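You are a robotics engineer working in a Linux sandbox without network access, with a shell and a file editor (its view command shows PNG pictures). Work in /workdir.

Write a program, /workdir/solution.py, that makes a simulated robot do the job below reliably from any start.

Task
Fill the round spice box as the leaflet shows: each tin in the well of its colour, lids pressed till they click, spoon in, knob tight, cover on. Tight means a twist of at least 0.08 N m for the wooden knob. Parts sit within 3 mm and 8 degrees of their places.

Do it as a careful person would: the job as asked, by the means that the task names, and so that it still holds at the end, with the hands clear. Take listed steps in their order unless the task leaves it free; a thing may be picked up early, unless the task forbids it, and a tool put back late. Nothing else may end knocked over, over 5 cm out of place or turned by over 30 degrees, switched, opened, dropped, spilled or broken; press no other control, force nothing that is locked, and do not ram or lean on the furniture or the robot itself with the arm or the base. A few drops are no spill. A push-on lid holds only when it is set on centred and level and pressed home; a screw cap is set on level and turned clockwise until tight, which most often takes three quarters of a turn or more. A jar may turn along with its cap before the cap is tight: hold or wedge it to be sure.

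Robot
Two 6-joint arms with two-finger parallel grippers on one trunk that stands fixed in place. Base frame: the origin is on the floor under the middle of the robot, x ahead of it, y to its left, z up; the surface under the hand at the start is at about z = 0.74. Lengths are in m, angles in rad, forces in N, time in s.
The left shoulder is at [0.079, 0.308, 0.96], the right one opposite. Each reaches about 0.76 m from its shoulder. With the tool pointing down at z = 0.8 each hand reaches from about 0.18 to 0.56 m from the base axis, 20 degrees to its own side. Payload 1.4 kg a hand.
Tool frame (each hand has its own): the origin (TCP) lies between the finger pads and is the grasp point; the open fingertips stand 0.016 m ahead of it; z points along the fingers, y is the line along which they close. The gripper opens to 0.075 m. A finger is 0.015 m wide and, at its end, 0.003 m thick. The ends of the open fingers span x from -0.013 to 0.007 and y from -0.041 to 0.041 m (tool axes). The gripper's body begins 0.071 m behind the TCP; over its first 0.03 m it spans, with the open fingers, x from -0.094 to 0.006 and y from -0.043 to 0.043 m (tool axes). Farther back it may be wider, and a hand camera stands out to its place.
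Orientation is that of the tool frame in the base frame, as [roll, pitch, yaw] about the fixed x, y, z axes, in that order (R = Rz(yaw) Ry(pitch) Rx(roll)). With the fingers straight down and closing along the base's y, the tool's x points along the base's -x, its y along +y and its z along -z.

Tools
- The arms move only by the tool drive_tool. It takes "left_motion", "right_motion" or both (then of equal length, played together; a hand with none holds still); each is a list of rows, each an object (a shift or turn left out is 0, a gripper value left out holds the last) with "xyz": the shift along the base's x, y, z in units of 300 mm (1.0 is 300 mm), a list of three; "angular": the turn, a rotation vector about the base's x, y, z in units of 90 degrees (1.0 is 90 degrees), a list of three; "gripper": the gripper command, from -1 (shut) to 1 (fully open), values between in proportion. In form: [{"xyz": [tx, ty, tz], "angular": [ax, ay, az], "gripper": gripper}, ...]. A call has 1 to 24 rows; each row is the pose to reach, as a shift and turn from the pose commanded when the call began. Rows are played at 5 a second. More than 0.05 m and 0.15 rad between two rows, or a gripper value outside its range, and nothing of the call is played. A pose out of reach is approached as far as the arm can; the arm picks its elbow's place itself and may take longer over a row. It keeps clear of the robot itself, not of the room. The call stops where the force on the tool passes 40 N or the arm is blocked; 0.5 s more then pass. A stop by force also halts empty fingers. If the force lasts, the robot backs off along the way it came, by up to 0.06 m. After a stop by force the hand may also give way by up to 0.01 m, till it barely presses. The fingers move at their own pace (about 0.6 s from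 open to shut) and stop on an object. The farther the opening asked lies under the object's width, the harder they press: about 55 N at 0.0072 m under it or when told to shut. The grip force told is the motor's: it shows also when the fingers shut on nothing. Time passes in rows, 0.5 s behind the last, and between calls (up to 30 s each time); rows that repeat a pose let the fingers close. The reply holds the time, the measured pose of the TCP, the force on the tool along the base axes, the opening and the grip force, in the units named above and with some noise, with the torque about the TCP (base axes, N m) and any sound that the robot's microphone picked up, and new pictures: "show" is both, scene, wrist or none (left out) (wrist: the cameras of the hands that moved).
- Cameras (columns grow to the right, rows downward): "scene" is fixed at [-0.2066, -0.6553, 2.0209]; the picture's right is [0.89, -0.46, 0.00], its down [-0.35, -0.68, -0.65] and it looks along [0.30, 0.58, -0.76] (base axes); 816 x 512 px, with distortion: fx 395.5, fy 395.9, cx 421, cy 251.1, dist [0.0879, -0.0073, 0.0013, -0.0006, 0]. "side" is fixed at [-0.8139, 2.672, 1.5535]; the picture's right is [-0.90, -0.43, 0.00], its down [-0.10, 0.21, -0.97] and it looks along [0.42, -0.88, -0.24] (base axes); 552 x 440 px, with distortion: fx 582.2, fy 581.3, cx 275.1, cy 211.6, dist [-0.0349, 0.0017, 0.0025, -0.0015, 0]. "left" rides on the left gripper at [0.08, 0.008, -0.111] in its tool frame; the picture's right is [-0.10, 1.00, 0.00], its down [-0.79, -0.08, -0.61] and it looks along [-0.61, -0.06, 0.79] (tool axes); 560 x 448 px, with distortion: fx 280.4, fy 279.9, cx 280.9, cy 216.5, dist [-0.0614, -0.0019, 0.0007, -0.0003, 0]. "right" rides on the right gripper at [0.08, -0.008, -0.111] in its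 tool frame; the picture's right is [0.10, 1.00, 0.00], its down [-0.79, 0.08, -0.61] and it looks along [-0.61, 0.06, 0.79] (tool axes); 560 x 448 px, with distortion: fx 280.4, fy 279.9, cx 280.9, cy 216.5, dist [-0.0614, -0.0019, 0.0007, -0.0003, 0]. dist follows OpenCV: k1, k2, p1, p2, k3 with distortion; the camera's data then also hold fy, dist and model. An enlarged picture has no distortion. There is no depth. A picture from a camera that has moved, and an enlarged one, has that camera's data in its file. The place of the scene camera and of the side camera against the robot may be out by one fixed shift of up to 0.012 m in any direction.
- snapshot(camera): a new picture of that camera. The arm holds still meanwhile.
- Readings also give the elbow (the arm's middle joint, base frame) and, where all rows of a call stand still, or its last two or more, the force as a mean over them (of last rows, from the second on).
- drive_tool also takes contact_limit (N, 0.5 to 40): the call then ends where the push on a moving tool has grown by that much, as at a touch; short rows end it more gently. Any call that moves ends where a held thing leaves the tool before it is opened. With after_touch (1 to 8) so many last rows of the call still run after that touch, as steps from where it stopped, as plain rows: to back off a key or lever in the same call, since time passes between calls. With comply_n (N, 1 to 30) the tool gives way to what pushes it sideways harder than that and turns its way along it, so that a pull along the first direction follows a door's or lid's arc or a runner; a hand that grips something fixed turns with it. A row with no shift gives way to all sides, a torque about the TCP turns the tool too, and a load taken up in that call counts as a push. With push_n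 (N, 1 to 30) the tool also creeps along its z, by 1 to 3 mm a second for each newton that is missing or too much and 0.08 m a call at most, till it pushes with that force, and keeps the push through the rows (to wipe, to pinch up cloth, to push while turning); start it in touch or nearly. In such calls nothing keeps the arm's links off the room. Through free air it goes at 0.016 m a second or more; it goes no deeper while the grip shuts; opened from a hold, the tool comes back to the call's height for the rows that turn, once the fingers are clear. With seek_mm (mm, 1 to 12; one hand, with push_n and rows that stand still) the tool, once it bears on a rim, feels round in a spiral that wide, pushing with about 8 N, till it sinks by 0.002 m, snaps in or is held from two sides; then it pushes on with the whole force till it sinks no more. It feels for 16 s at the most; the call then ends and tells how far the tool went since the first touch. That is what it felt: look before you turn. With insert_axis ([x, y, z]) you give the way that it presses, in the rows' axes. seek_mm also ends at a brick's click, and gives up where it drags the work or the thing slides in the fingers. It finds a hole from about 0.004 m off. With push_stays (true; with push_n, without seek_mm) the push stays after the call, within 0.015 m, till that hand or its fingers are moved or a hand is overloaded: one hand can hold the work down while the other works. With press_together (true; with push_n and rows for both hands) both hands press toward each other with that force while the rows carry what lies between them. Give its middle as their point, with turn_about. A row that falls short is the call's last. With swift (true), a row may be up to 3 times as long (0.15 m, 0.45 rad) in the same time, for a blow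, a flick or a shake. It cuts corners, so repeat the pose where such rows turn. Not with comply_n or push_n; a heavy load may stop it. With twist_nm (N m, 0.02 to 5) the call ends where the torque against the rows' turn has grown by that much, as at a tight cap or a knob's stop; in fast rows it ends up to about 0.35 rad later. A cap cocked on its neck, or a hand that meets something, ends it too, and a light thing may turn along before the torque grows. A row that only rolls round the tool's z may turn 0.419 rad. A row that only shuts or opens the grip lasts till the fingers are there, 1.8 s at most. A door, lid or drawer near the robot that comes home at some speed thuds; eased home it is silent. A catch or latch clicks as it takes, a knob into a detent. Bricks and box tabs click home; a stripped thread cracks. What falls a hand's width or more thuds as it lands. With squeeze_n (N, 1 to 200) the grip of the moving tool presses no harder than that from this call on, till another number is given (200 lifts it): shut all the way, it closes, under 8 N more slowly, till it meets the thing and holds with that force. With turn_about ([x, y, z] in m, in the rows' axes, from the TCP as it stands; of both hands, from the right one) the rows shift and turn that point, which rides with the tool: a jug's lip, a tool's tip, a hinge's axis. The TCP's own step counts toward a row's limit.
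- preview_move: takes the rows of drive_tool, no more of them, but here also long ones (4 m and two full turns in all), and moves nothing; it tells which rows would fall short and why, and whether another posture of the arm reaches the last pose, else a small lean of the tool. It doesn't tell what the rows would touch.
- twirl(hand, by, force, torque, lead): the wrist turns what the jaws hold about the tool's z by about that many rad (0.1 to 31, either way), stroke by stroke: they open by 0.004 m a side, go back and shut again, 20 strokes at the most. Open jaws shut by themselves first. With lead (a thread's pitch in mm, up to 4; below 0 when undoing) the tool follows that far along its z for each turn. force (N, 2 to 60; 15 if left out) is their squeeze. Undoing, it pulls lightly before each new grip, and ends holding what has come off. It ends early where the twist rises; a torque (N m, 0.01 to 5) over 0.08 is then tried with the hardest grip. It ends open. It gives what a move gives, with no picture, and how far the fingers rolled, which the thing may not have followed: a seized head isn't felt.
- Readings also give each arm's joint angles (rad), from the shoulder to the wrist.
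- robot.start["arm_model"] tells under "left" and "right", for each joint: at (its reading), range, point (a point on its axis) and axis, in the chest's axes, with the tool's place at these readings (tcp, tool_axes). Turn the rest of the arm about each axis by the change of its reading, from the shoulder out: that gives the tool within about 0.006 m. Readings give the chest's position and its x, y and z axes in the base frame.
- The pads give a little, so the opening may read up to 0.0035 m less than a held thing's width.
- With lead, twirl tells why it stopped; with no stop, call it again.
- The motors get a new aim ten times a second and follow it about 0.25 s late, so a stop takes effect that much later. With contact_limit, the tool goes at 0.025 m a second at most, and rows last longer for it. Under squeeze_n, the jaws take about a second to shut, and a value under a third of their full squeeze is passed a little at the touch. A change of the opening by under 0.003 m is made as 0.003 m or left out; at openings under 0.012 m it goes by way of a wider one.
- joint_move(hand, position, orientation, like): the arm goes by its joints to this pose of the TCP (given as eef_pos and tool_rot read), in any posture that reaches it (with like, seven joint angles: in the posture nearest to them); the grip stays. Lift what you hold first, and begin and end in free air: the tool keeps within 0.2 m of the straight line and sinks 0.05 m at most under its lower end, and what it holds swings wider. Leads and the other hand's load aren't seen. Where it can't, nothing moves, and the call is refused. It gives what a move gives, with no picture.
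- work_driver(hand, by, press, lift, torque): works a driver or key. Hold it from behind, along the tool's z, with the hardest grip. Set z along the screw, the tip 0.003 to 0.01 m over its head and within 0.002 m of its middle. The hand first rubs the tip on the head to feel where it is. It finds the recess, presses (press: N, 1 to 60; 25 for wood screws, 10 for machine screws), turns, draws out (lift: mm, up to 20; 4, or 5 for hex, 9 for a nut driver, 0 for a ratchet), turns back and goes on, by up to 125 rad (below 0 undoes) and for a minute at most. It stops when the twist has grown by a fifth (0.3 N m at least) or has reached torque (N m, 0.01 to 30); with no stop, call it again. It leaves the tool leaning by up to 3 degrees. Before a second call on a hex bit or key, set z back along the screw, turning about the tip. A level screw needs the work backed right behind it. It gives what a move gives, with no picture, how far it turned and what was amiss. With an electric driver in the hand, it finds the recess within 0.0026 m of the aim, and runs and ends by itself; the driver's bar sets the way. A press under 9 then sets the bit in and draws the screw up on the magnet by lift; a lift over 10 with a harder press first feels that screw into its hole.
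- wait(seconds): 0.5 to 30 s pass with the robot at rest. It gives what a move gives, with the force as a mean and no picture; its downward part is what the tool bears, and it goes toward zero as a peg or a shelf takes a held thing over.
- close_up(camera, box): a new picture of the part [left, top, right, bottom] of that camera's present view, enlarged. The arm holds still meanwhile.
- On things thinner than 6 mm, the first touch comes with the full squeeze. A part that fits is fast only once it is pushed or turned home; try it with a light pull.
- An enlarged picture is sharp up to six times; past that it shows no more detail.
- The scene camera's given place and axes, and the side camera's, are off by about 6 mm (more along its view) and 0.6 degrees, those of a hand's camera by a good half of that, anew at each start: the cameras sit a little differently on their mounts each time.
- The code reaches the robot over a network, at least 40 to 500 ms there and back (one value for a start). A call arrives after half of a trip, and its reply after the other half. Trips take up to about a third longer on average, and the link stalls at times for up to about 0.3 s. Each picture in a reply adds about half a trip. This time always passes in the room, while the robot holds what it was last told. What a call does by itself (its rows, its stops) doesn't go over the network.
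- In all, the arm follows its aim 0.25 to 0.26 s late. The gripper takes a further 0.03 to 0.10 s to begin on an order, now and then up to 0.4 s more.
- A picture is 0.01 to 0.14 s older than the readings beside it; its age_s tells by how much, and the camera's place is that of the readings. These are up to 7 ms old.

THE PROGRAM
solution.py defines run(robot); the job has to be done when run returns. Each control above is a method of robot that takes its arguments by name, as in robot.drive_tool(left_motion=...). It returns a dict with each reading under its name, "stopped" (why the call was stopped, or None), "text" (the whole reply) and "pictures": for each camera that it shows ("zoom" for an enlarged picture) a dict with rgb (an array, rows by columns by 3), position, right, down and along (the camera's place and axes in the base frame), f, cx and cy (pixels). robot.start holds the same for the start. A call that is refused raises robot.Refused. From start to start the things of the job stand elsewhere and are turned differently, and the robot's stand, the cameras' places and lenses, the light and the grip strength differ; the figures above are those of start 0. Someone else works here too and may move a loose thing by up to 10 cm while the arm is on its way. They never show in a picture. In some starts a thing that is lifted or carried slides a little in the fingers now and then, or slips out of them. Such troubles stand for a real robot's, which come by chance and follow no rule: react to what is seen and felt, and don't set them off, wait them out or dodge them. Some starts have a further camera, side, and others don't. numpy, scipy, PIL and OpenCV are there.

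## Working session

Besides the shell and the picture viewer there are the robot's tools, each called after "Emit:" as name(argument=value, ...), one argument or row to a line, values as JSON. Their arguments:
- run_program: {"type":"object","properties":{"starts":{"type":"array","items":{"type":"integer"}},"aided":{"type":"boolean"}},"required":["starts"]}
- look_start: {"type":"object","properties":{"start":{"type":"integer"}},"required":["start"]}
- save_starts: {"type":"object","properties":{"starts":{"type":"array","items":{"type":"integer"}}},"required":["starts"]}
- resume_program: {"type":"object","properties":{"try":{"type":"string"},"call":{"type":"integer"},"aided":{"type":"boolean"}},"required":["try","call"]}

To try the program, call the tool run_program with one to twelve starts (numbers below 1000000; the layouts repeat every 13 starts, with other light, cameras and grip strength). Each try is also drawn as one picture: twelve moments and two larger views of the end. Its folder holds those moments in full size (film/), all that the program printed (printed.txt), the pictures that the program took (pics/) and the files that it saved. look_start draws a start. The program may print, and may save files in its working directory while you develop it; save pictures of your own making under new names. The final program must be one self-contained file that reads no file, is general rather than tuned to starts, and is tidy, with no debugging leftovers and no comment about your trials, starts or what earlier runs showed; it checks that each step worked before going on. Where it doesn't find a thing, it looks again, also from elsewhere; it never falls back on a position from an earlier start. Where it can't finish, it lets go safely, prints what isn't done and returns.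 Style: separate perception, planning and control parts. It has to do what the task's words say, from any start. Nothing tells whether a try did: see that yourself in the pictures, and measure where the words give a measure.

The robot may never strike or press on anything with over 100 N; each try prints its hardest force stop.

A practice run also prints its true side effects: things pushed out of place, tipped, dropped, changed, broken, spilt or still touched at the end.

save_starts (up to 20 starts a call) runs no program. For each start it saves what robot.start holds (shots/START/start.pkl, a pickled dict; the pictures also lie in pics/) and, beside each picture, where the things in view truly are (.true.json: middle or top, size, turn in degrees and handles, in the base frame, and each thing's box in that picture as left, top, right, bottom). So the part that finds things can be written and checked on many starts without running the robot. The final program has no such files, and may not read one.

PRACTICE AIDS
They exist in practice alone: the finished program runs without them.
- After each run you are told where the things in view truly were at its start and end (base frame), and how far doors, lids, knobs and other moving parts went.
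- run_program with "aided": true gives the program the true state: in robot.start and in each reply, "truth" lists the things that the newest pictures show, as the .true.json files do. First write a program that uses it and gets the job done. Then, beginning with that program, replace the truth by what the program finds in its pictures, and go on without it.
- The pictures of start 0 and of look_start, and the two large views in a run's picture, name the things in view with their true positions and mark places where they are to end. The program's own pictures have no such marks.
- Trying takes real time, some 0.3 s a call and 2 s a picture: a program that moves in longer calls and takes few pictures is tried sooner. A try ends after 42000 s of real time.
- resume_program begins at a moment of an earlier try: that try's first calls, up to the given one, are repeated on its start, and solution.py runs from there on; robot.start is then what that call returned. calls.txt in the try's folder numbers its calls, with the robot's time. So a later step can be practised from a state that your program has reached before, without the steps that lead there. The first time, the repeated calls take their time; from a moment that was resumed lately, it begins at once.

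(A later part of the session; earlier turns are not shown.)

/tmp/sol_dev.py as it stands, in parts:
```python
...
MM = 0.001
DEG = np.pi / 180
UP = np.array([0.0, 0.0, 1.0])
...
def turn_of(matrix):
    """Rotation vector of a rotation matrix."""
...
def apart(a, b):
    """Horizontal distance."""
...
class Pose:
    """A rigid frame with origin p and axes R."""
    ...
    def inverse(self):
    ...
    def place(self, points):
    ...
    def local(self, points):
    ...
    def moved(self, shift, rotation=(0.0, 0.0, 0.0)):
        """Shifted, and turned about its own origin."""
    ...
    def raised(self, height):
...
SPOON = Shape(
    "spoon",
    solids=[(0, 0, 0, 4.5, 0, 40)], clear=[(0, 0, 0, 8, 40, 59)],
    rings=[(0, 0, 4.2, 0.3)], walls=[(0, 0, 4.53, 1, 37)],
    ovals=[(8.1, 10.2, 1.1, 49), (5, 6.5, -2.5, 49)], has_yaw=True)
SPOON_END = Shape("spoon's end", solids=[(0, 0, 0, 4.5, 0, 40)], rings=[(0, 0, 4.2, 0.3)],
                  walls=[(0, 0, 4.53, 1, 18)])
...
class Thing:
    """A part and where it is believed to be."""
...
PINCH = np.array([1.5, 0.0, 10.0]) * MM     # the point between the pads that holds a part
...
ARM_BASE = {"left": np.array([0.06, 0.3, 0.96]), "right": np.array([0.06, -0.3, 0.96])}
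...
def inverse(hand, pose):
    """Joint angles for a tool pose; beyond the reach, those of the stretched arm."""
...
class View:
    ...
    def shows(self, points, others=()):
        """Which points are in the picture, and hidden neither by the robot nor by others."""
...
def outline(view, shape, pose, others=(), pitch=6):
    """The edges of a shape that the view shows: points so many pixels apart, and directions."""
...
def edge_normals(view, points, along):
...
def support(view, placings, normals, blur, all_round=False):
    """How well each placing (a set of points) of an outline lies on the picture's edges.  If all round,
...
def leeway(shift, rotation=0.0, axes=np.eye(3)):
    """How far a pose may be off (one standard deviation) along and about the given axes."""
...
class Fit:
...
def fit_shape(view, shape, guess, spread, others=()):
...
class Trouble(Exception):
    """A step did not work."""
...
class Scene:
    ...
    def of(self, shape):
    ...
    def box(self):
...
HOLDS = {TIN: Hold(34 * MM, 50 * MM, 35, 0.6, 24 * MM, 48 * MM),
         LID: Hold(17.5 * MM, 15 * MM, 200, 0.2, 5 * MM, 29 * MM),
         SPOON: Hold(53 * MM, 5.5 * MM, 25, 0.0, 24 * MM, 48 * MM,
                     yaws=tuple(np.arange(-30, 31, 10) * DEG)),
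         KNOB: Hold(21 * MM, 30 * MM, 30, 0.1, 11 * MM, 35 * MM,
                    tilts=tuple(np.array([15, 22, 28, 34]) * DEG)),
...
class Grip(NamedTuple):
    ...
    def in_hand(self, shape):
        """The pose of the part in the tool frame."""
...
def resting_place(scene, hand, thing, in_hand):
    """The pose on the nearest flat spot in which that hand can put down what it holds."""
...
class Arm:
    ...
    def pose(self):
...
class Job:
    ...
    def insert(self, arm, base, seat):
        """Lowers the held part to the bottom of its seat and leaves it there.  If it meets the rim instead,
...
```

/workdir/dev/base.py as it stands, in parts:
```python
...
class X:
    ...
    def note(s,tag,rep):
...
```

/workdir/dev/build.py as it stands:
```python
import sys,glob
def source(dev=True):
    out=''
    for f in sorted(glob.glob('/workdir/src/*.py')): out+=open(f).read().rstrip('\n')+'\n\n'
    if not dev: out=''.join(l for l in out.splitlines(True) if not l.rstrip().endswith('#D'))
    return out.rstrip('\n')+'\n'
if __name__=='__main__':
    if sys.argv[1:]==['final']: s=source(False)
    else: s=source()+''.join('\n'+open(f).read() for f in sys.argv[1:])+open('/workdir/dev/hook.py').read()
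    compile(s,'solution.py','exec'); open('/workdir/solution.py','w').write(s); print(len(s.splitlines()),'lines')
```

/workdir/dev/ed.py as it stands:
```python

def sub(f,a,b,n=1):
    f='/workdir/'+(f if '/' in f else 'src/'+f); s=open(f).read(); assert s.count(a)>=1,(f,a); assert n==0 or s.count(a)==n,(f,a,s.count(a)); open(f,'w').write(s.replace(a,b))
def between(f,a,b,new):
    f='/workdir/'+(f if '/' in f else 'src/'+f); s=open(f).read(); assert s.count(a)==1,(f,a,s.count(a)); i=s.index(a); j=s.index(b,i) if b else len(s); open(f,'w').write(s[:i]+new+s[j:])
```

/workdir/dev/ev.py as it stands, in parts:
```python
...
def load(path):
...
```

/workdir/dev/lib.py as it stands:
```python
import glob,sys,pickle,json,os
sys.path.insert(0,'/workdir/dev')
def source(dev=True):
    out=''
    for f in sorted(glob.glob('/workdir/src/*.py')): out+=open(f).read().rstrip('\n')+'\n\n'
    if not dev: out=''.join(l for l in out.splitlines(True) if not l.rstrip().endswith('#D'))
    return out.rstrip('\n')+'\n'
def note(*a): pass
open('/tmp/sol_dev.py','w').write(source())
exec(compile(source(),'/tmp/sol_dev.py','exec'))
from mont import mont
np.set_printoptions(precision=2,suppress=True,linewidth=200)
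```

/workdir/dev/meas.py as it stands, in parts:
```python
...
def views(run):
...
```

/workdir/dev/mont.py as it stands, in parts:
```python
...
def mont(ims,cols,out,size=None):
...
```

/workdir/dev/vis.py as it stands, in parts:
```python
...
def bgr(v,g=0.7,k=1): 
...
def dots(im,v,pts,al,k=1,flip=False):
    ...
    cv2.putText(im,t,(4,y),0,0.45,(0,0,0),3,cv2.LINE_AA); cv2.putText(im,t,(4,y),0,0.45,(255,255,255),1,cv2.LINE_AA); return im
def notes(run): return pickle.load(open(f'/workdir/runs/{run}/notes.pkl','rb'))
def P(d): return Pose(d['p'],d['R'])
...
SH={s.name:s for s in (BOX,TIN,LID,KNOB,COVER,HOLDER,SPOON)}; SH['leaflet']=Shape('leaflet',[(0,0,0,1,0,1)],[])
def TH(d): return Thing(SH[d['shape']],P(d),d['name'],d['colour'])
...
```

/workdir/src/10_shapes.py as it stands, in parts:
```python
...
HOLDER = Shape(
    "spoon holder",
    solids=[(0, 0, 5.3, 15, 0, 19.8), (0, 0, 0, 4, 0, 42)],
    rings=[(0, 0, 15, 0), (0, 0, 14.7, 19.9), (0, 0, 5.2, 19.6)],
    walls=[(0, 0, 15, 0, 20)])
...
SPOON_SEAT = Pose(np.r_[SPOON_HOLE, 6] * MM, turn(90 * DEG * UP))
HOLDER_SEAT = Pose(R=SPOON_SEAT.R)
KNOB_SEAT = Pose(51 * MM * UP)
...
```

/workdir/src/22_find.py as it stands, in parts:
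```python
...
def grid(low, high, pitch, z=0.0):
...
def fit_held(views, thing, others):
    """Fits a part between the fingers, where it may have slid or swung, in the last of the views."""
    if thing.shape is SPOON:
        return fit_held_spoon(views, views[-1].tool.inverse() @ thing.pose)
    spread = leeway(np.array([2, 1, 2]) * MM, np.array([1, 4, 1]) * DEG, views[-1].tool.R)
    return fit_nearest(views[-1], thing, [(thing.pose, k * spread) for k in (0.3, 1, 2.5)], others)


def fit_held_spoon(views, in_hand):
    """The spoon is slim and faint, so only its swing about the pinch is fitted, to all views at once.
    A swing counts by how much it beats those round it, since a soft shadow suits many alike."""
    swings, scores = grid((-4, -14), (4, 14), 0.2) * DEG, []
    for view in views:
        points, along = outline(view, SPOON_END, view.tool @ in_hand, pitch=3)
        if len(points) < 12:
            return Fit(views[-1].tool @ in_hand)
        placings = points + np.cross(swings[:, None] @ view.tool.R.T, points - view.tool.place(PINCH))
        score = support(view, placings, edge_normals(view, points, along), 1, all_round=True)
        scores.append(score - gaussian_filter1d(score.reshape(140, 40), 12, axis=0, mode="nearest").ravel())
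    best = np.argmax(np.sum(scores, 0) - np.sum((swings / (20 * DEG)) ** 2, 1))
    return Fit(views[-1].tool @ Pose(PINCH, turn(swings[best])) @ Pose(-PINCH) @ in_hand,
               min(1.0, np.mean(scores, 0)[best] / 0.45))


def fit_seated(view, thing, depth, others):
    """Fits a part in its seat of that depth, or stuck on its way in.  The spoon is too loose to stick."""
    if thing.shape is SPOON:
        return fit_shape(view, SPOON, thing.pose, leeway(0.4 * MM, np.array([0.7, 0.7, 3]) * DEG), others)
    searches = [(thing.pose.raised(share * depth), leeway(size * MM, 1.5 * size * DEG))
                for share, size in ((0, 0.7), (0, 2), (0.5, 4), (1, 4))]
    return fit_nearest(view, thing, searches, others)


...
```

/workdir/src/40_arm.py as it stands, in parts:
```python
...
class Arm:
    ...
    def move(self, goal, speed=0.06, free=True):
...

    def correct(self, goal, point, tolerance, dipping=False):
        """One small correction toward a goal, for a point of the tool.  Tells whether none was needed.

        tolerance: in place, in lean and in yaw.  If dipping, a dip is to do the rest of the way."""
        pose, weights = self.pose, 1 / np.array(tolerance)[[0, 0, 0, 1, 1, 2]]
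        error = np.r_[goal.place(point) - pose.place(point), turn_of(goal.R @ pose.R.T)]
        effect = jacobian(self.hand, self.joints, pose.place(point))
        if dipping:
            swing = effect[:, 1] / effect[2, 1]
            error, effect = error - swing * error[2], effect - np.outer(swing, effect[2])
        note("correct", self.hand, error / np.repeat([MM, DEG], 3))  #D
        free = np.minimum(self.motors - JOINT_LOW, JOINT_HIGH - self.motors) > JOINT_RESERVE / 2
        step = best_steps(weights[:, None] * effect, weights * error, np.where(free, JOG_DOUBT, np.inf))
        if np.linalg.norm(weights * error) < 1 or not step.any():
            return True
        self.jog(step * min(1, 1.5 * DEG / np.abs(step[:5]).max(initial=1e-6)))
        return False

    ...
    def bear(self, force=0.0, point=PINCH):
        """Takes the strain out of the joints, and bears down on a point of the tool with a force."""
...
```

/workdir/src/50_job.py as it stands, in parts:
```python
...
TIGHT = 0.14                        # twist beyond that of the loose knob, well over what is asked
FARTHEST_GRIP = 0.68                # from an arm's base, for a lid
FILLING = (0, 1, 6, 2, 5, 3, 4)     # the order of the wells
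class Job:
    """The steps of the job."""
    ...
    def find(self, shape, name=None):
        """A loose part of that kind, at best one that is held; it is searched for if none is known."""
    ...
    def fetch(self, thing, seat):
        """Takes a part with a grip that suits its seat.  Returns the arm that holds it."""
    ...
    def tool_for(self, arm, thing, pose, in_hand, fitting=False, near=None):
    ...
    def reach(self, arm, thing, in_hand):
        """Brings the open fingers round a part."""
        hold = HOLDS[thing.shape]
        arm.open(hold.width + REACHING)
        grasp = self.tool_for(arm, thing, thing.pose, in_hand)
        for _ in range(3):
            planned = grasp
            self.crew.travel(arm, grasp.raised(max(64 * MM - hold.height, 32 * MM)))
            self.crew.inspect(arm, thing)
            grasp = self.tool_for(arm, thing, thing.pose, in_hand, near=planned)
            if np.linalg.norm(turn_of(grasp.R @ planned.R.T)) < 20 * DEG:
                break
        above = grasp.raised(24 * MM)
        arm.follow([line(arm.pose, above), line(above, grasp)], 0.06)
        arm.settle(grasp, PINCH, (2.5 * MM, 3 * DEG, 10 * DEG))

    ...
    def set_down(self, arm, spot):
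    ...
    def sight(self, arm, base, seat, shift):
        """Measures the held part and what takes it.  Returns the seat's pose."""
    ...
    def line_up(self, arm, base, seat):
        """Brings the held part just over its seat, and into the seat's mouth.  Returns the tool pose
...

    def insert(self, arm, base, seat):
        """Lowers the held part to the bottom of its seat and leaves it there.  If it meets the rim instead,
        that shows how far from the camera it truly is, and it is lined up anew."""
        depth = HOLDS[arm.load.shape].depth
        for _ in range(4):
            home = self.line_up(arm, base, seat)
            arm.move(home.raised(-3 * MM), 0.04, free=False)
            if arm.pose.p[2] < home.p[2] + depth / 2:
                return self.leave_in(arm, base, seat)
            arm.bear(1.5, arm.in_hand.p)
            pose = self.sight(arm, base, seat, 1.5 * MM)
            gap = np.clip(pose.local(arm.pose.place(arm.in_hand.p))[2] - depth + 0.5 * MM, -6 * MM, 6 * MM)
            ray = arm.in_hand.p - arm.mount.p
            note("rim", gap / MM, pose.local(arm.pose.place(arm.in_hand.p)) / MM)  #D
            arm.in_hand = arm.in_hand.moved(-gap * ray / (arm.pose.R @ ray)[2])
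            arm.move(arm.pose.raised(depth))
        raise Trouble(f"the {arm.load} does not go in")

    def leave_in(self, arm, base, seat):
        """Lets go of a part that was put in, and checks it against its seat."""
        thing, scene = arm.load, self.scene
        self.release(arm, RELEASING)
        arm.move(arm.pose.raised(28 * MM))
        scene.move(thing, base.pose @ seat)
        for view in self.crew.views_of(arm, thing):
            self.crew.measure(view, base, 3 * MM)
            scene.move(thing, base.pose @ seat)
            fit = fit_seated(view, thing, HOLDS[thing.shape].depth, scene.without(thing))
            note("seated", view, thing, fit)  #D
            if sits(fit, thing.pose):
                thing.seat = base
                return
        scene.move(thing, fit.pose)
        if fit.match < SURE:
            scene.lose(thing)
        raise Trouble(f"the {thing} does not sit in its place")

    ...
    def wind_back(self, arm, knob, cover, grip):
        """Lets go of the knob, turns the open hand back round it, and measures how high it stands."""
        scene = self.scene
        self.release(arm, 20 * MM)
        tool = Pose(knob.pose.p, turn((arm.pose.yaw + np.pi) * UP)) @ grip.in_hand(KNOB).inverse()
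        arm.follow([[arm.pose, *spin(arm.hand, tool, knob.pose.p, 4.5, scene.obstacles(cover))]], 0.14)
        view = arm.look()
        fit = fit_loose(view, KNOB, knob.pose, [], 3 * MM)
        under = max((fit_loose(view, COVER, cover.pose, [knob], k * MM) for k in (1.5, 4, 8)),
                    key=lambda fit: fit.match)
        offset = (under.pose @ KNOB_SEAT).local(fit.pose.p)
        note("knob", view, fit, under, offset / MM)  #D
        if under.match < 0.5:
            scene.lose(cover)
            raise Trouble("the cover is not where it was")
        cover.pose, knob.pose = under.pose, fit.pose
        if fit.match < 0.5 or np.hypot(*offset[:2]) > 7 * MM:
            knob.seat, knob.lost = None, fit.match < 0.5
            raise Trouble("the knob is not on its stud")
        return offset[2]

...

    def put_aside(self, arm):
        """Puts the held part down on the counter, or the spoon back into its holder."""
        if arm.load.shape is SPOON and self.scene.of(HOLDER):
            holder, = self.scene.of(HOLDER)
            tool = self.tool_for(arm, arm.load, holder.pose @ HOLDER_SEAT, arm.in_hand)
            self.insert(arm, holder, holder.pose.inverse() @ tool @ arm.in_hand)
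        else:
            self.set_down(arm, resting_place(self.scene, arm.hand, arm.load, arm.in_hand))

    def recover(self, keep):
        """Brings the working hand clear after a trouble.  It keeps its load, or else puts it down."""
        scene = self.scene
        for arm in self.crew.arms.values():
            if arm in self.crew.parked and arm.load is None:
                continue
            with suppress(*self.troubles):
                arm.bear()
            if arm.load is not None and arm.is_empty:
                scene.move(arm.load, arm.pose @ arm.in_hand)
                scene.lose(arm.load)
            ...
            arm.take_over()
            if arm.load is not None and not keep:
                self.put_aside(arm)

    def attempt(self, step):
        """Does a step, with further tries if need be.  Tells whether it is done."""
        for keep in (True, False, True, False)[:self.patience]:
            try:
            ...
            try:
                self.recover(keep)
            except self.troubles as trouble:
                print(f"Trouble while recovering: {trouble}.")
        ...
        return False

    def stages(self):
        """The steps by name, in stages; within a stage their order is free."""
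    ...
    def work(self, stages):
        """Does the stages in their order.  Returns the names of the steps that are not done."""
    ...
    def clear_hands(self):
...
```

View /workdir/v/a.png

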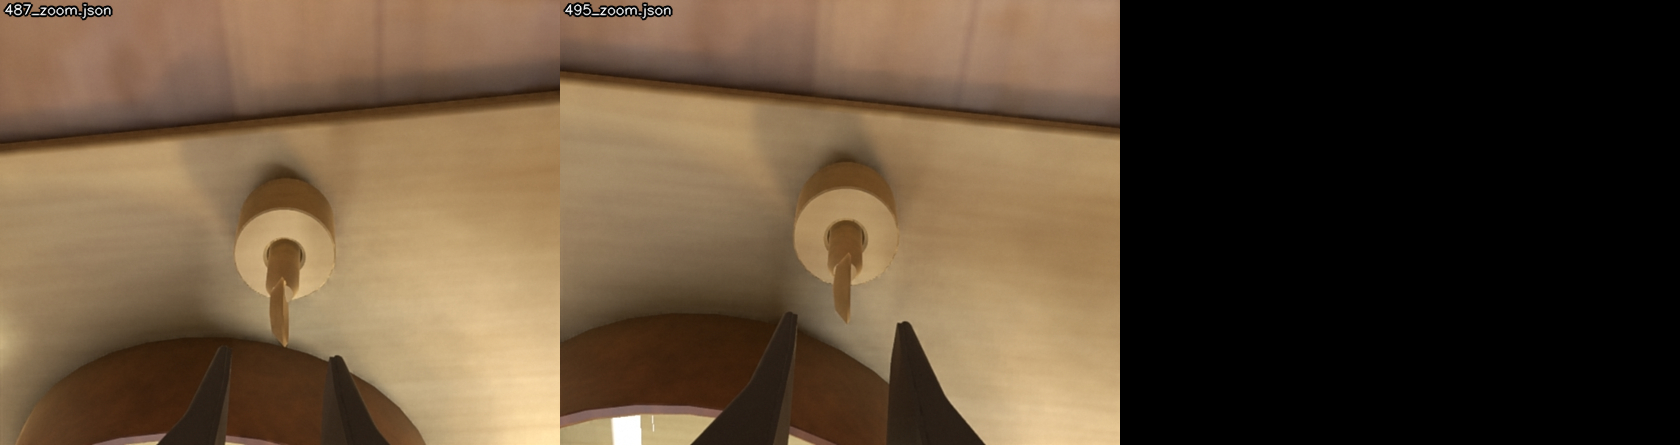

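```bash
cd /workdir && cat dev/x_spoon.py; cat dev/spoonridge.py | head -50; cat dev/hook.py
```

```text
def experiment(robot):
    job=Job(robot); job.patience=60; st=job.stages(); scene=job.scene
    line_up=Job.line_up; n=Counter()
    def failing(self,arm,base,seat):
        if arm.load.shape is SPOON and base.shape is BOX and n[0]<2:
            n[0]+=1
            tool = self.tool_for(arm, arm.load, base.pose @ seat, arm.in_hand, fitting=True)
            self.crew.travel(arm, tool.raised(0.05), 0.2)
            raise Trouble('TEST')
        return line_up(self,arm,base,seat)
    Job.line_up=failing
    print(job.work([st[0],st[3]])); job.clear_hands()
import sys; sys.path.insert(0,'/workdir/dev')
from spoonfit import *
swings=grid((-4,-14),(4,14),0.2)*DEG
out={}
for run,G in groups('020'):
    try:
        ih=Pose(*G[0][2]['tool']).inverse()@P(G[0][3]); S=[]
        for n in G:
            v=view(run,n[2])
            points, along = outline(v, SPOON_END, v.tool @ ih, pitch=3)
            placings = points + np.cross(swings[:, None] @ v.tool.R.T, points - v.tool.place(PINCH))
            nr=edge_normals(v, points, along)
            S.append([support(v, placings, nr, b, all_round=a).reshape(140,40) for b,a in ((1,True),(2,True),(3,True),(1,False))])
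        out[run]=np.array(S)
    except Exception as e: print(run,e)
pickle.dump(out,open('/tmp/spoon_scores.pkl','wb')); print(len(out))

import pickle as _pickle, traceback as _traceback, time as _time
NOTES=[]; CALLS=[0]
def _plain(x):
    if isinstance(x,View): return dict(view=x.call,pose=(x.pose.p,x.pose.R),tool=None if x.tool is None else (x.tool.p,x.tool.R),width=x.width)
    if isinstance(x,Pose): return dict(p=x.p,R=x.R)
    if isinstance(x,Fit): return dict(p=x.pose.p,R=x.pose.R,match=x.match,count=x.count)
    if isinstance(x,Thing): return dict(shape=x.shape.name,p=x.pose.p,R=x.pose.R,name=x.name,colour=x.colour,seated=x.seat is not None)
    if isinstance(x,Shape): return x.name
    if isinstance(x,np.ndarray): return x.copy()
    if isinstance(x,(list,tuple)): return [_plain(y) for y in x]
    if isinstance(x,dict): return {_plain(k):_plain(y) for k,y in x.items()}
    if x is None or isinstance(x,(str,int,float,np.generic)): return x
    return str(x)
def note(tag,*a): NOTES.append((CALLS[0],tag,*_plain(a)))
_init=View.__init__
def _vinit(self,picture,*a,**k): _init(self,picture,*a,**k); self.call=picture.get('call')
View.__init__=_vinit
class _Rec:
    def __init__(s,robot):
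        s._r=robot; s.start=robot.start; s.Refused=robot.Refused
        for k,p in s.start.get('pictures',{}).items(): p['call']=(0,k)
    def __getattr__(s,name):
        f=getattr(s._r,name)
        def call(**k):
            r=f(**k); CALLS[0]+=1
            for c,p in r.get('pictures',{}).items(): p['call']=(CALLS[0],c)
            NOTES.append((CALLS[0],'call',name,k,{a:b for a,b in r.items() if a!='pictures'})); return r
        return call
_run=globals().get('experiment') or run
def run(robot):
    t=_time.time(); np.set_printoptions(precision=2,suppress=True,linewidth=200)
    try: _run(_Rec(robot))
    except Exception: print(_traceback.format_exc()[-1500:])
    finally:
        _pickle.dump(NOTES,open('notes.pkl','wb')); print('calls',CALLS[0],'real s %.0f cpu %.0f'%(_time.time()-t,_time.process_time()))
class _P(_pickle.Pickler):
    def persistent_id(s,o):
        if isinstance(o,type) and o.__name__=='Refused': return ('refused',)
        if isinstance(o,Shape): return ('g',[k for k,v in globals().items() if v is o][0])
        if isinstance(o,_Rec): return ('robot',)
        if isinstance(o,type) and globals().get(o.__name__) is o and o.__module__==View.__module__: return ('g',o.__name__)
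def checkpoint(job,tag=''):
    for v in job.scene.views:
        v.blurred={}
        for k in ('tone','slopes','warmth','gripper_mask'): v.__dict__.pop(k,None)
    with open(f'ck_{CALLS[0]}.pkl','wb') as f: _P(f).dump(job) if len(job.scene.loose(TIN))==7 else None
    note('checkpoint',tag)
def restore(robot,run,call):
    class U(_pickle.Unpickler):
        def persistent_load(s,i): return robot if i[0]=='robot' else robot.Refused if i[0]=='refused' else globals()[i[1]]
    job=U(open(f'/workdir/runs/{run}/ck_{call}.pkl','rb')).load(); return job
```

```bash
cd /workdir && python - <<'E'
import sys; sys.path.insert(0,'/workdir/dev')
from ed import *
sub('22_find.py','''        return fit_held_spoon(views, views[-1].tool.inverse() @ thing.pose)''','''        return fit_held_spoon(views, views[-1].tool.inverse() @ thing.pose, others)''')
between('22_find.py','def fit_held_spoon','def fit_seated','''def fit_held_spoon(views, in_hand, others):
    """The spoon is slim and faint, so only its swing about the pinch is fitted, to all views at once.
    A swing counts by how much it beats those round it, since a soft shadow suits many alike."""
    swings, scores, seen = grid((-4, -26), (4, 26), 0.2) * DEG, 0.0, 0.0
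    turns = Rotation.from_rotvec(swings).as_matrix()
    for view in views:
        points, along = outline(view, SPOON_END, view.tool @ in_hand, pitch=3)
        shown = view.shows(points, others)
        if shown.sum() > max(12, len(points) / 2):
            points, along = points[shown], along[shown]
            placings = view.tool.place(PINCH + (view.tool.local(points) - PINCH) @ turns.swapaxes(1, 2))
            score = support(view, placings, edge_normals(view, points, along), 1, all_round=True)
            score -= gaussian_filter1d(score.reshape(-1, 40), 12, axis=0, mode="nearest").ravel()
            scores, seen = scores + shown.mean() * score, seen + shown.mean()
    if not seen:
        return Fit(views[-1].tool @ in_hand)
    best = np.argmax(scores + 0.25 / (1 + np.sum((swings / (10 * DEG)) ** 2, 1)))
    return Fit(views[-1].tool @ Pose(PINCH, turns[best]) @ Pose(-PINCH) @ in_hand,
               min(1.0, scores[best] / seen / 0.45))


''')
E
sed -n '/^def fit_held_spoon/,/^def sits/p' src/22_find.py | tail -14
cat > dev/spoonre.py <<'E'
import sys; sys.path.insert(0,'/workdir/dev')
from vis import *
import time
np.set_printoptions(precision=1,suppress=True,linewidth=200)
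for run in sorted(os.listdir('/workdir/runs')):
    if run[:3] not in sys.argv[1:] or not os.path.exists(f'/workdir/runs/{run}/notes.pkl'): continue
    N=notes(run); views=[]; out=[]; others=[]
    for i,n in enumerate(N):
        if n[1] in('gripped','rim','trouble'): views=[]
        if n[1]=='base': others=[Thing(SH[n[3]['shape']],P(n[4]))]+[TH(t) for t in n[6]]
        if n[1]=='held' and n[3]['shape']=='spoon':
            views.append(view(run,n[2])); ih=views[-1].tool.inverse()@P(n[3])
            f=fit_held_spoon(views,ih,others)
            out.append('%.1f/%.0f'%(np.linalg.norm(f.pose.p-n[4]['p'])/MM,100*f.match))
    print(run[2:].replace('start',''),*out)
E
time python dev/spoonre.py 035 038 041 043
```

```text
    return Fit(views[-1].tool @ Pose(PINCH, turns[best]) @ Pose(-PINCH) @ in_hand,
               min(1.0, scores[best] / seen / 0.45))


def fit_seated(view, thing, depth, others):
    """Fits a part in its seat of that depth, or stuck on its way in.  The spoon is too loose to stick."""
    if thing.shape is SPOON:
        return fit_shape(view, SPOON, thing.pose, leeway(0.4 * MM, np.array([0.7, 0.7, 3]) * DEG), others)
    searches = [(thing.pose.raised(share * depth), leeway(size * MM, 1.5 * size * DEG))
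                for share, size in ((0, 0.7), (0, 2), (0.5, 4), (1, 4))]
    return fit_nearest(view, thing, searches, others)


def sits(fit, seat):
5_175 0.2/100 0.0/100 0.2/100
5_176 0.0/100 0.2/100 0.0/100 9.3/100 9.1/100 0.4/100 0.0/100 0.3/100 0.0/100 0.0/100 0.0/100 0.0/100 0.0/100 0.0/100 0.3/100 0.0/100 0.3/100 0.4/100 0.2/100 9.3/100 9.2/100 9.5/100 9.3/100 9.5/100 9.5/100 9.3/100 9.3/100 9.1/100 9.1/100
5_177 0.2/100 0.2/100 0.2/100 0.0/100 0.2/100 0.0/100 0.3/100
5_179 0.3/100 0.0/100
5_180 0.2/100 0.2/100
5_181 0.2/100 0.0/100 0.2/100 0.0/100 0.2/100
5_184 0.0/100 0.3/100 0.0/100
5_186 0.0/100 0.2/100 0.0/100
8_187 0.0/100 0.0/100 0.0/100 0.0/100 0.3/100 0.0/100 0.0/100 0.0/100 0.0/100
8_188 0.2/100 0.0/100
8_189 0.0/100 0.0/100 0.0/100
8_190 0.0/100 0.0/100 0.0/100
8_191 0.2/100 0.0/100 0.0/100 0.0/100
8_192 0.0/100 0.0/100 0.0/100 0.0/100
8_193 0.2/100 0.2/100 0.0/100 0.0/100
8_194 0.0/100 0.0/100 0.0/100
1_195 0.0/100 0.0/100 0.0/100
1_196 0.0/100 0.0/100 0.0/100
1_197 0.0/100 0.0/100 0.3/100 0.2/100
1_198 0.0/94 0.0/93 0.0/99
1_199 0.0/100 0.0/100 0.0/100
1_200 0.2/100 0.0/100 0.0/100
1_201 0.0/100 0.0/100
1_202 0.0/100 0.0/100 0.0/100 0.0/100
3_204 0.2/100 0.0/100 0.0/100 0.0/100 0.3/20 0.0/24 0.2/9 0.2/30 4.2/31 0.0/12 6.5/26 0.2/62 5.8/35 16.4/70 0.3/30 12.6/55 7.7/34 0.4/26 0.5/49 0.5/33 0.1/46 0.5/41 0.2/43 0.1/42 0.4/42 0.5/45 0.5/44
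3_210 0.0/100 0.0/100 0.0/100 0.4/100 0.2/100 0.0/100 0.0/100 0.0/100 0.0/100 0.0/100
real	0m34.795s
user	0m45.069s
sys	0m0.899s
```

```bash
cd /workdir && python - <<'E'
import sys; sys.path.insert(0,'/workdir/dev')
from vis import *
np.set_printoptions(precision=1,suppress=True,linewidth=200)
run='043_start204'; H={n[0]:n for n in notes(run) if n[1]=='held'}
ih=Pose(*H[419][2]['tool']).inverse()@P(H[419][4]); ims=[]
for c in (423,426,431,436):
    v=view(run,H[c][2]); h=ih
    for _ in range(2):
        f=fit_held_spoon([v],h,[]); h=v.tool.inverse()@f.pose
        print(c,'%.2f'%f.match,turn_of(h.R@ih.R.T)/DEG)
    g=fit_shape(v,SPOON,f.pose,leeway(1*MM,np.array([1,8,1])*DEG,v.tool.R)); h2=v.tool.inverse()@g.pose
    print('   free %.2f'%g.match,turn_of(h2.R@ih.R.T)/DEG,h2.local(PINCH)/MM,ih.local(PINCH)/MM)
    im=bgr(v,0.7,2); dots(im,v,*outline(v,SPOON,f.pose,(),4),2); ims.append(im[200:760,440:760])
mont(ims,4,'v/a.png',None)
E
```

```text
423 0.70 [-0.1 -0.7 -0. ]
423 0.74 [-0.2 -0.6  0. ]
   free 0.54 [  0.8 -32.6   0.4] [12.7 -1.  48.1] [-0.   0.  51.2]
426 1.00 [-0.1 19.1  0. ]
426 1.00 [ 0.2 19.4  0.1]
   free 0.58 [ -0.7 -18.6  -0.5] [14.3 -0.3 47.2] [-0.   0.  51.2]
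431 1.00 [ 0.1 19.5  0. ]
431 1.00 [ 0.2 19.4  0. ]
   free 0.54 [  2.7 -39.    0.7] [18.9 -2.  40.7] [-0.   0.  51.2]
436 1.00 [-0.7 18.9  0. ]
436 1.00 [-0.8 18.8 -0. ]
   free 0.67 [ -0.5 -41.3  -0.4] [19.2  0.4 40.6] [-0.   0.  51.2]
```

View /workdir/v/a.png

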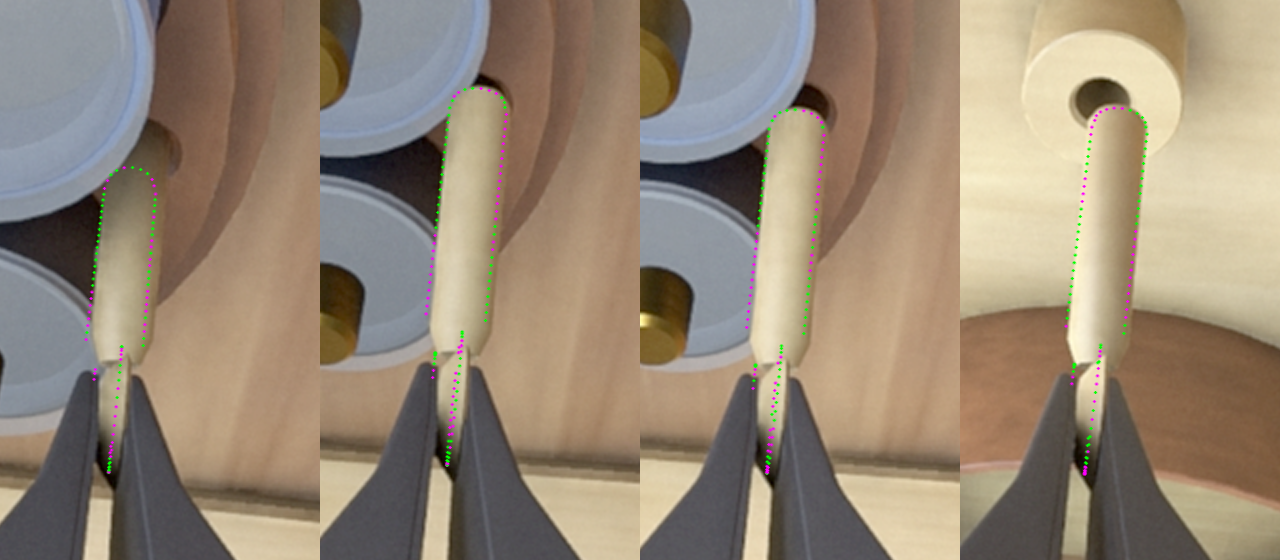

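```bash
cd /workdir && python - <<'E'
import sys; sys.path.insert(0,'/workdir/dev')
from ed import *
between('50_job.py','    def insert(','    def leave_in(','''    def insert(self, arm, base, seat):
        """Lowers the held part to the bottom of its seat and leaves it there.  If it meets the rim instead,
        that shows how far from the camera it truly is, and it is lined up anew.  The spoon goes halfway
        first, since a hard push on the rim would swing it round in the fingers."""
        depth = HOLDS[arm.load.shape].depth
        for _ in range(4):
            home = self.line_up(arm, base, seat)
            entered = arm.load.shape is not SPOON or arm.slide_to(home.raised(depth / 2), 6 * MM)
            if entered and arm.slide_to(home.raised(-3 * MM), 15 * MM):
                return self.leave_in(arm, base, seat)
            arm.bear(1.5, arm.in_hand.p)
            pose = self.sight(arm, base, seat, 1.5 * MM)
            foot, ray = pose.local(arm.pose.place(arm.in_hand.p)), arm.in_hand.p - arm.mount.p
            note("rim", (foot[2] - depth) / MM, foot / MM)  #D
            if np.hypot(*foot[:2]) < 4.5 * MM:
                gap = np.clip(foot[2] - depth + 0.5 * MM, -5 * MM, 5 * MM)
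                arm.in_hand = arm.in_hand.moved(-gap * ray / (arm.pose.R @ ray)[2])
            arm.move(arm.pose.raised(depth))
        raise Trouble(f"the {arm.load} does not go in")

''')
sub('40_arm.py','''    def correct(self, goal''','''    def slide_to(self, goal, slack):
        """Moves the tool while it is in touch with something.  Tells whether it got that near its goal."""
        self.move(goal, 0.04, free=False)
        note("slid", slack / MM, (self.pose.p - goal.p) / MM)  #D
        return np.linalg.norm(self.pose.p - goal.p) < slack

    def correct(self, goal''')
between('50_job.py','    def put_aside(','        scene = self.scene\n        for arm in self.crew.arms.values():','''    def put_down(self, arm):
        self.set_down(arm, resting_place(self.scene, arm.hand, arm.load, arm.in_hand))

    def put_aside(self, arm):
        """Puts the held part where it can be taken again: the spoon goes back into its holder."""
        if arm.load.shape is SPOON and self.scene.of(HOLDER):
            holder, = self.scene.of(HOLDER)
            tool = self.tool_for(arm, arm.load, holder.pose @ HOLDER_SEAT, arm.in_hand)
            self.insert(arm, holder, holder.pose.inverse() @ tool @ arm.in_hand)
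        else:
            self.put_down(arm)

    def recover(self, stow):
        """Brings the working hand clear after a trouble.  It stows its load that way, or else keeps it."""
''')
sub('50_job.py','''            if arm.load is not None and not keep:
                self.put_aside(arm)''','''            if arm.load is not None and stow:
                stow(arm)''')
sub('50_job.py','for keep in (True, False, True, False)[:self.patience]:','for stow in (2 * [None, self.put_aside])[:self.patience]:')
sub('50_job.py','self.recover(keep)\n','self.recover(stow)\n')
sub('50_job.py','''        for _ in range(3):
            try:
                self.recover(keep=False)''','''        for stow in self.put_aside, self.put_down, self.put_down:
            try:
                self.recover(stow)''')
sub('10_shapes.py','HOLDER_SEAT = Pose(R=SPOON_SEAT.R)','HOLDER_SEAT = Pose(0.7 * MM * UP, SPOON_SEAT.R)')
E
sed -n '/def put_down/,/def stages/p' src/50_job.py
cat > dev/x_spoon2.py <<'E'
def experiment(robot):
    job=Job(robot); job.patience=60; st=job.stages(); scene=job.scene
    job.work([st[0]])
    holder=job.find(HOLDER); spoon=Thing(SPOON, holder.pose @ HOLDER_SEAT, seat=holder); scene.things.append(spoon)
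    errs=[0,0,4,4,4,4,-4,-4,-4,-4,2.5,2.5]; sq=[200,25,200,200,25,25,200,200,25,25,200,25]
    for k,(e,s) in enumerate(zip(errs,sq)):
        HOLDS[SPOON].squeeze=s; first=[True]; tobox=k%2==0
        def step():
            arm=job.fetch(spoon, scene.box.pose @ SPOON_SEAT)
            if first:
                first.pop(); ray=arm.in_hand.p-arm.mount.p; arm.in_hand=arm.in_hand.moved(e*MM*ray/np.linalg.norm(ray))
            note('case',k,e,s,tobox)
            if tobox: job.insert(arm,scene.box,SPOON_SEAT)
            else: job.put_aside(arm)
        if not job.attempt(step): print('failed',k); break
    job.clear_hands()
E
python dev/build.py dev/x_spoon2.py
```

```text
    def put_down(self, arm):
        self.set_down(arm, resting_place(self.scene, arm.hand, arm.load, arm.in_hand))

    def put_aside(self, arm):
        """Puts the held part where it can be taken again: the spoon goes back into its holder."""
        if arm.load.shape is SPOON and self.scene.of(HOLDER):
            holder, = self.scene.of(HOLDER)
            tool = self.tool_for(arm, arm.load, holder.pose @ HOLDER_SEAT, arm.in_hand)
            self.insert(arm, holder, holder.pose.inverse() @ tool @ arm.in_hand)
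        else:
            self.put_down(arm)

    def recover(self, stow):
        """Brings the working hand clear after a trouble.  It stows its load that way, or else keeps it."""
        scene = self.scene
        for arm in self.crew.arms.values():
            if arm in self.crew.parked and arm.load is None:
                continue
            with suppress(*self.troubles):
                arm.bear()
            if arm.load is not None and arm.is_empty:
                scene.move(arm.load, arm.pose @ arm.in_hand)
                scene.lose(arm.load)
                arm.load = None
            elif arm.load is not None and arm.load.seat is not None:
                self.release(arm, REACHING)
            with suppress(*self.troubles):
                self.crew.back_off(arm)
            arm.take_over()
            if arm.load is not None and stow:
                stow(arm)

    def attempt(self, step):
        """Does a step, with further tries if need be.  Tells whether it is done."""
        for stow in (2 * [None, self.put_aside])[:self.patience]:
            try:
                for base in self.scene.things:
                    if base.lost and base.shape in (BOX, COVER):
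                        self.crew.relocate(base)
                step()
                checkpoint(self)  #D
                return True
            except self.troubles as trouble:
                print(f"Trouble: {trouble}.")
                self.patience -= 1
                note("trouble", str(trouble))  #D
            try:
                self.recover(stow)
            except self.troubles as trouble:
                print(f"Trouble while recovering: {trouble}.")
                note("trouble", str(trouble))  #D
        return False

    def stages(self):
2368 lines
```

Emit:
run_program(
  starts=[204,191,152,202],
)

```text
start 204: the program ran to its end; ended at 304 s after 151 calls; force stops 0; side effects: none; picture: runs/044_start204/film.png
truly, at the start (base frame, m): round spice box middle [0.482, 0.093, 0.755], turned -93.0 degrees; turmeric tin middle [0.508, 0.467, 0.765], turned -90.0 degrees; chili tin middle [0.654, 0.575, 0.761], turned -132.0 degrees; salt tin middle [0.58, 0.414, 0.765], turned -113.0 degrees; mint tin middle [0.421, 0.471, 0.765], turned -8.0 degrees; cumin tin middle [0.736, 0.34, 0.761], turned -4.0 degrees; mustard tin middle [0.508, 0.385, 0.765], turned -90.0 degrees; coriander tin middle [0.6, 0.284, 0.765], turned 27.0 degrees; spice spoon middle [0.489, -0.33, 0.777], turned -90.0 degrees; glazed box cover middle [0.483, -0.156, 0.779], turned 170.0 degrees; clear lid middle [0.393, 0.315, 0.755], turned -18.0 degrees; clear lid middle [0.509, 0.295, 0.755], turned 116.0 degrees; clear lid middle [0.504, 0.58, 0.751], turned 12.0 degrees; clear lid middle [0.352, 0.385, 0.755], turned -90.0 degrees; clear lid middle [0.33, 0.224, 0.751], turned -76.0 degrees; clear lid middle [0.305, -0.233, 0.759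], turned 23.0 degrees
truly, at the end (base frame, m): round spice box middle [0.48, 0.092, 0.755], turned -92.0 degrees; turmeric tin middle [0.508, 0.467, 0.765], turned -90.0 degrees; chili tin middle [0.654, 0.575, 0.761], turned -132.0 degrees; salt tin middle [0.58, 0.414, 0.765], turned -113.0 degrees; mint tin middle [0.421, 0.471, 0.765], turned -8.0 degrees; cumin tin middle [0.736, 0.34, 0.761], turned -4.0 degrees; mustard tin middle [0.508, 0.385, 0.765], turned -90.0 degrees; coriander tin middle [0.6, 0.284, 0.765], turned 27.0 degrees; spice spoon middle [0.327, 0.059, 0.769], turned -151.0 degrees; glazed box cover middle [0.483, -0.156, 0.779], turned 170.0 degrees; clear lid middle [0.393, 0.315, 0.755], turned -18.0 degrees; clear lid middle [0.509, 0.295, 0.755], turned 116.0 degrees; clear lid middle [0.504, 0.58, 0.751], turned 12.0 degrees; clear lid middle [0.352, 0.385, 0.755], turned -90.0 degrees; clear lid middle [0.33, 0.224, 0.751], turned -76.0 degrees; clear lid middle [0.305, -0.233, 0.759], turned 23.0 degrees
Trouble: no room for the left hand with the spoon.
Trouble: no room for the left hand with the spoon.
Trouble while recovering: no room for the left hand with the spoon.
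Trouble: no room for the left hand with the spoon.
Trouble: no room for the left hand with the spoon.
Trouble while recovering: no room for the left hand with the spoon.
failed 1
Trouble while clearing the hands: no room for the left hand with the spoon.
calls 151 real s 443 cpu 81

start 191: the program ran to its end; ended at 275 s after 141 calls; force stops 0; side effects: none; picture: runs/044_start191/film.png
truly, at the start (base frame, m): round spice box middle [0.482, 0.093, 0.755], turned -93.0 degrees; turmeric tin middle [0.508, 0.467, 0.765], turned -90.0 degrees; chili tin middle [0.654, 0.575, 0.761], turned -132.0 degrees; salt tin middle [0.58, 0.414, 0.765], turned -113.0 degrees; mint tin middle [0.421, 0.471, 0.765], turned -8.0 degrees; cumin tin middle [0.736, 0.34, 0.761], turned -4.0 degrees; mustard tin middle [0.508, 0.385, 0.765], turned -90.0 degrees; coriander tin middle [0.6, 0.284, 0.765], turned 27.0 degrees; spice spoon middle [0.489, -0.33, 0.777], turned -90.0 degrees; glazed box cover middle [0.483, -0.156, 0.779], turned 170.0 degrees; clear lid middle [0.393, 0.315, 0.755], turned -18.0 degrees; clear lid middle [0.509, 0.295, 0.755], turned 116.0 degrees; clear lid middle [0.504, 0.58, 0.751], turned 12.0 degrees; clear lid middle [0.352, 0.385, 0.755], turned -90.0 degrees; clear lid middle [0.33, 0.224, 0.751], turned -76.0 degrees; clear lid middle [0.305, -0.233, 0.759], turned 24.0 degrees
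truly, at the end (base frame, m): round spice box middle [0.481, 0.093, 0.755], turned -93.0 degrees; turmeric tin middle [0.508, 0.467, 0.765], turned -90.0 degrees; chili tin middle [0.654, 0.575, 0.761], turned -132.0 degrees; salt tin middle [0.58, 0.414, 0.765], turned -113.0 degrees; mint tin middle [0.421, 0.471, 0.765], turned -8.0 degrees; cumin tin middle [0.736, 0.34, 0.761], turned -4.0 degrees; mustard tin middle [0.508, 0.385, 0.765], turned -90.0 degrees; coriander tin middle [0.6, 0.284, 0.765], turned 27.0 degrees; spice spoon middle [0.33, 0.082, 0.769], turned -151.0 degrees; glazed box cover middle [0.483, -0.156, 0.779], turned 170.0 degrees; clear lid middle [0.393, 0.315, 0.755], turned -18.0 degrees; clear lid middle [0.509, 0.295, 0.755], turned 116.0 degrees; clear lid middle [0.504, 0.58, 0.751], turned 12.0 degrees; clear lid middle [0.352, 0.385, 0.755], turned -90.0 degrees; clear lid middle [0.33, 0.224, 0.751], turned -76.0 degrees; clear lid middle [0.305, -0.233, 0.759], turned 24.0 degrees
Trouble: no room for the left hand with the spoon.
Trouble: no room for the left hand with the spoon.
Trouble while recovering: no room for the left hand with the spoon.
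Trouble: no room for the left hand with the spoon.
Trouble: no room for the left hand with the spoon.
Trouble while recovering: no room for the left hand with the spoon.
failed 1
Trouble while clearing the hands: no room for the left hand with the spoon.
calls 141 real s 402 cpu 83

start 152: the program ran to its end; ended at 263 s after 148 calls; force stops 0; side effects: none; picture: runs/044_start152/film.png
truly, at the start (base frame, m): round spice box middle [0.482, 0.093, 0.755], turned -93.0 degrees; turmeric tin middle [0.508, 0.467, 0.765], turned -90.0 degrees; chili tin middle [0.654, 0.575, 0.761], turned -132.0 degrees; salt tin middle [0.58, 0.414, 0.765], turned -113.0 degrees; mint tin middle [0.421, 0.471, 0.765], turned -8.0 degrees; cumin tin middle [0.736, 0.34, 0.761], turned -4.0 degrees; mustard tin middle [0.508, 0.385, 0.765], turned -90.0 degrees; coriander tin middle [0.6, 0.284, 0.765], turned 27.0 degrees; spice spoon middle [0.489, -0.33, 0.777], turned -90.0 degrees; glazed box cover middle [0.483, -0.156, 0.779], turned 170.0 degrees; clear lid middle [0.393, 0.315, 0.755], turned -18.0 degrees; clear lid middle [0.509, 0.295, 0.755], turned 116.0 degrees; clear lid middle [0.504, 0.58, 0.751], turned 12.0 degrees; clear lid middle [0.352, 0.385, 0.755], turned -90.0 degrees; clear lid middle [0.33, 0.224, 0.751], turned -76.0 degrees; clear lid middle [0.305, -0.233, 0.759], turned 24.0 degrees
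truly, at the end (base frame, m): round spice box middle [0.482, 0.093, 0.755], turned -93.0 degrees; turmeric tin middle [0.508, 0.467, 0.765], turned -90.0 degrees; chili tin middle [0.654, 0.575, 0.761], turned -132.0 degrees; salt tin middle [0.58, 0.414, 0.765], turned -113.0 degrees; mint tin middle [0.421, 0.471, 0.765], turned -8.0 degrees; cumin tin middle [0.736, 0.34, 0.761], turned -4.0 degrees; mustard tin middle [0.508, 0.385, 0.765], turned -90.0 degrees; coriander tin middle [0.6, 0.284, 0.765], turned 27.0 degrees; spice spoon middle [0.329, 0.06, 0.769], turned -151.0 degrees; glazed box cover middle [0.483, -0.156, 0.779], turned 170.0 degrees; clear lid middle [0.393, 0.315, 0.755], turned -18.0 degrees; clear lid middle [0.509, 0.295, 0.755], turned 116.0 degrees; clear lid middle [0.504, 0.58, 0.751], turned 12.0 degrees; clear lid middle [0.352, 0.385, 0.755], turned -90.0 degrees; clear lid middle [0.33, 0.224, 0.751], turned -76.0 degrees; clear lid middle [0.305, -0.233, 0.759], turned 24.0 degrees
Trouble: no room for the left hand with the spoon.
Trouble: no room for the left hand with the spoon.
Trouble while recovering: no room for the left hand with the spoon.
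Trouble: no room for the left hand with the spoon.
Trouble: no room for the left hand with the spoon.
Trouble while recovering: no room for the left hand with the spoon.
failed 1
Trouble while clearing the hands: no room for the left hand with the spoon.
calls 148 real s 396 cpu 78

start 202: the program ran to its end; ended at 264 s after 132 calls; force stops 0; side effects: none; picture: runs/044_start202/film.png
truly, at the start (base frame, m): round spice box middle [0.519, 0.055, 0.755], turned -81.0 degrees; turmeric tin middle [0.508, 0.417, 0.765], turned -90.0 degrees; chili tin middle [0.486, 0.51, 0.761], turned 102.0 degrees; salt tin middle [0.435, 0.429, 0.765], turned -132.0 degrees; mint tin middle [0.337, 0.118, 0.761], turned -152.0 degrees; cumin tin middle [0.594, 0.319, 0.765], turned -161.0 degrees; mustard tin middle [0.508, 0.335, 0.765], turned -90.0 degrees; coriander tin middle [0.731, 0.327, 0.761], turned 152.0 degrees; spice spoon middle [0.479, -0.368, 0.777], turned -89.0 degrees; glazed box cover middle [0.517, -0.232, 0.779], turned -89.0 degrees; clear lid middle [0.371, 0.529, 0.751], turned -24.0 degrees; clear lid middle [0.43, 0.253, 0.755], turned -90.0 degrees; clear lid middle [0.352, 0.417, 0.755], turned -90.0 degrees; clear lid middle [0.506, 0.232, 0.755], turned -81.0 degrees; clear lid middle [0.358, 0.289, 0.755], turned -176.0 degrees; clear lid middle [0.288, -0.023, 0.751], turned -37.0 degrees
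truly, at the end (base frame, m): round spice box middle [0.519, 0.055, 0.755], turned -81.0 degrees; turmeric tin middle [0.508, 0.417, 0.765], turned -90.0 degrees; chili tin middle [0.486, 0.51, 0.761], turned 102.0 degrees; salt tin middle [0.435, 0.429, 0.765], turned -132.0 degrees; mint tin middle [0.337, 0.118, 0.761], turned -152.0 degrees; cumin tin middle [0.594, 0.319, 0.765], turned -161.0 degrees; mustard tin middle [0.508, 0.335, 0.765], turned -90.0 degrees; coriander tin middle [0.731, 0.327, 0.761], turned 152.0 degrees; spice spoon middle [0.412, -0.062, 0.769], turned -150.0 degrees; glazed box cover middle [0.517, -0.232, 0.779], turned -89.0 degrees; clear lid middle [0.371, 0.529, 0.751], turned -24.0 degrees; clear lid middle [0.43, 0.253, 0.755], turned -90.0 degrees; clear lid middle [0.352, 0.417, 0.755], turned -90.0 degrees; clear lid middle [0.358, 0.289, 0.755], turned -176.0 degrees; clear lid middle [0.288, -0.023, 0.751], turned -37.0 degrees; clear lid middle [0.299, -0.454, 0.751], turned -19.0 degrees
Trouble: no room for the left hand with the spoon.
Trouble: no room for the left hand with the spoon.
Trouble while recovering: no room for the left hand with the spoon.
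Trouble: no room for the left hand with the spoon.
Trouble: no room for the left hand with the spoon.
Trouble while recovering: no room for the left hand with the spoon.
failed 1
Trouble while clearing the hands: no room for the left hand with the spoon.
calls 132 real s 382 cpu 78
```

```bash
cd /workdir && python - <<'E'
import sys; sys.path.insert(0,'/workdir/dev')
from ed import *
between('50_job.py','        if arm.load.shape is SPOON and self.scene.of(HOLDER):','    def recover(','''        for holder in self.scene.of(HOLDER):
            if arm.load.shape is SPOON and apart(holder.pose.p, ARM_BASE[arm.hand]) < FARTHEST_GRIP:
                tool = self.tool_for(arm, arm.load, holder.pose @ HOLDER_SEAT, arm.in_hand)
                return self.insert(arm, holder, holder.pose.inverse() @ tool @ arm.in_hand)
        self.put_down(arm)

''')
sub('50_job.py',"# from an arm's base, for a lid","# from an arm's base")
sub('dev/x_spoon2.py',"    job.work([st[0]])\n","    job.work([st[0]])\n    global grips\n    g0=grips; grips=lambda *a: [g for g in g0(*a) if g.hand=='right']\n")
E
python dev/build.py dev/x_spoon2.py
```

```text
2369 lines
```

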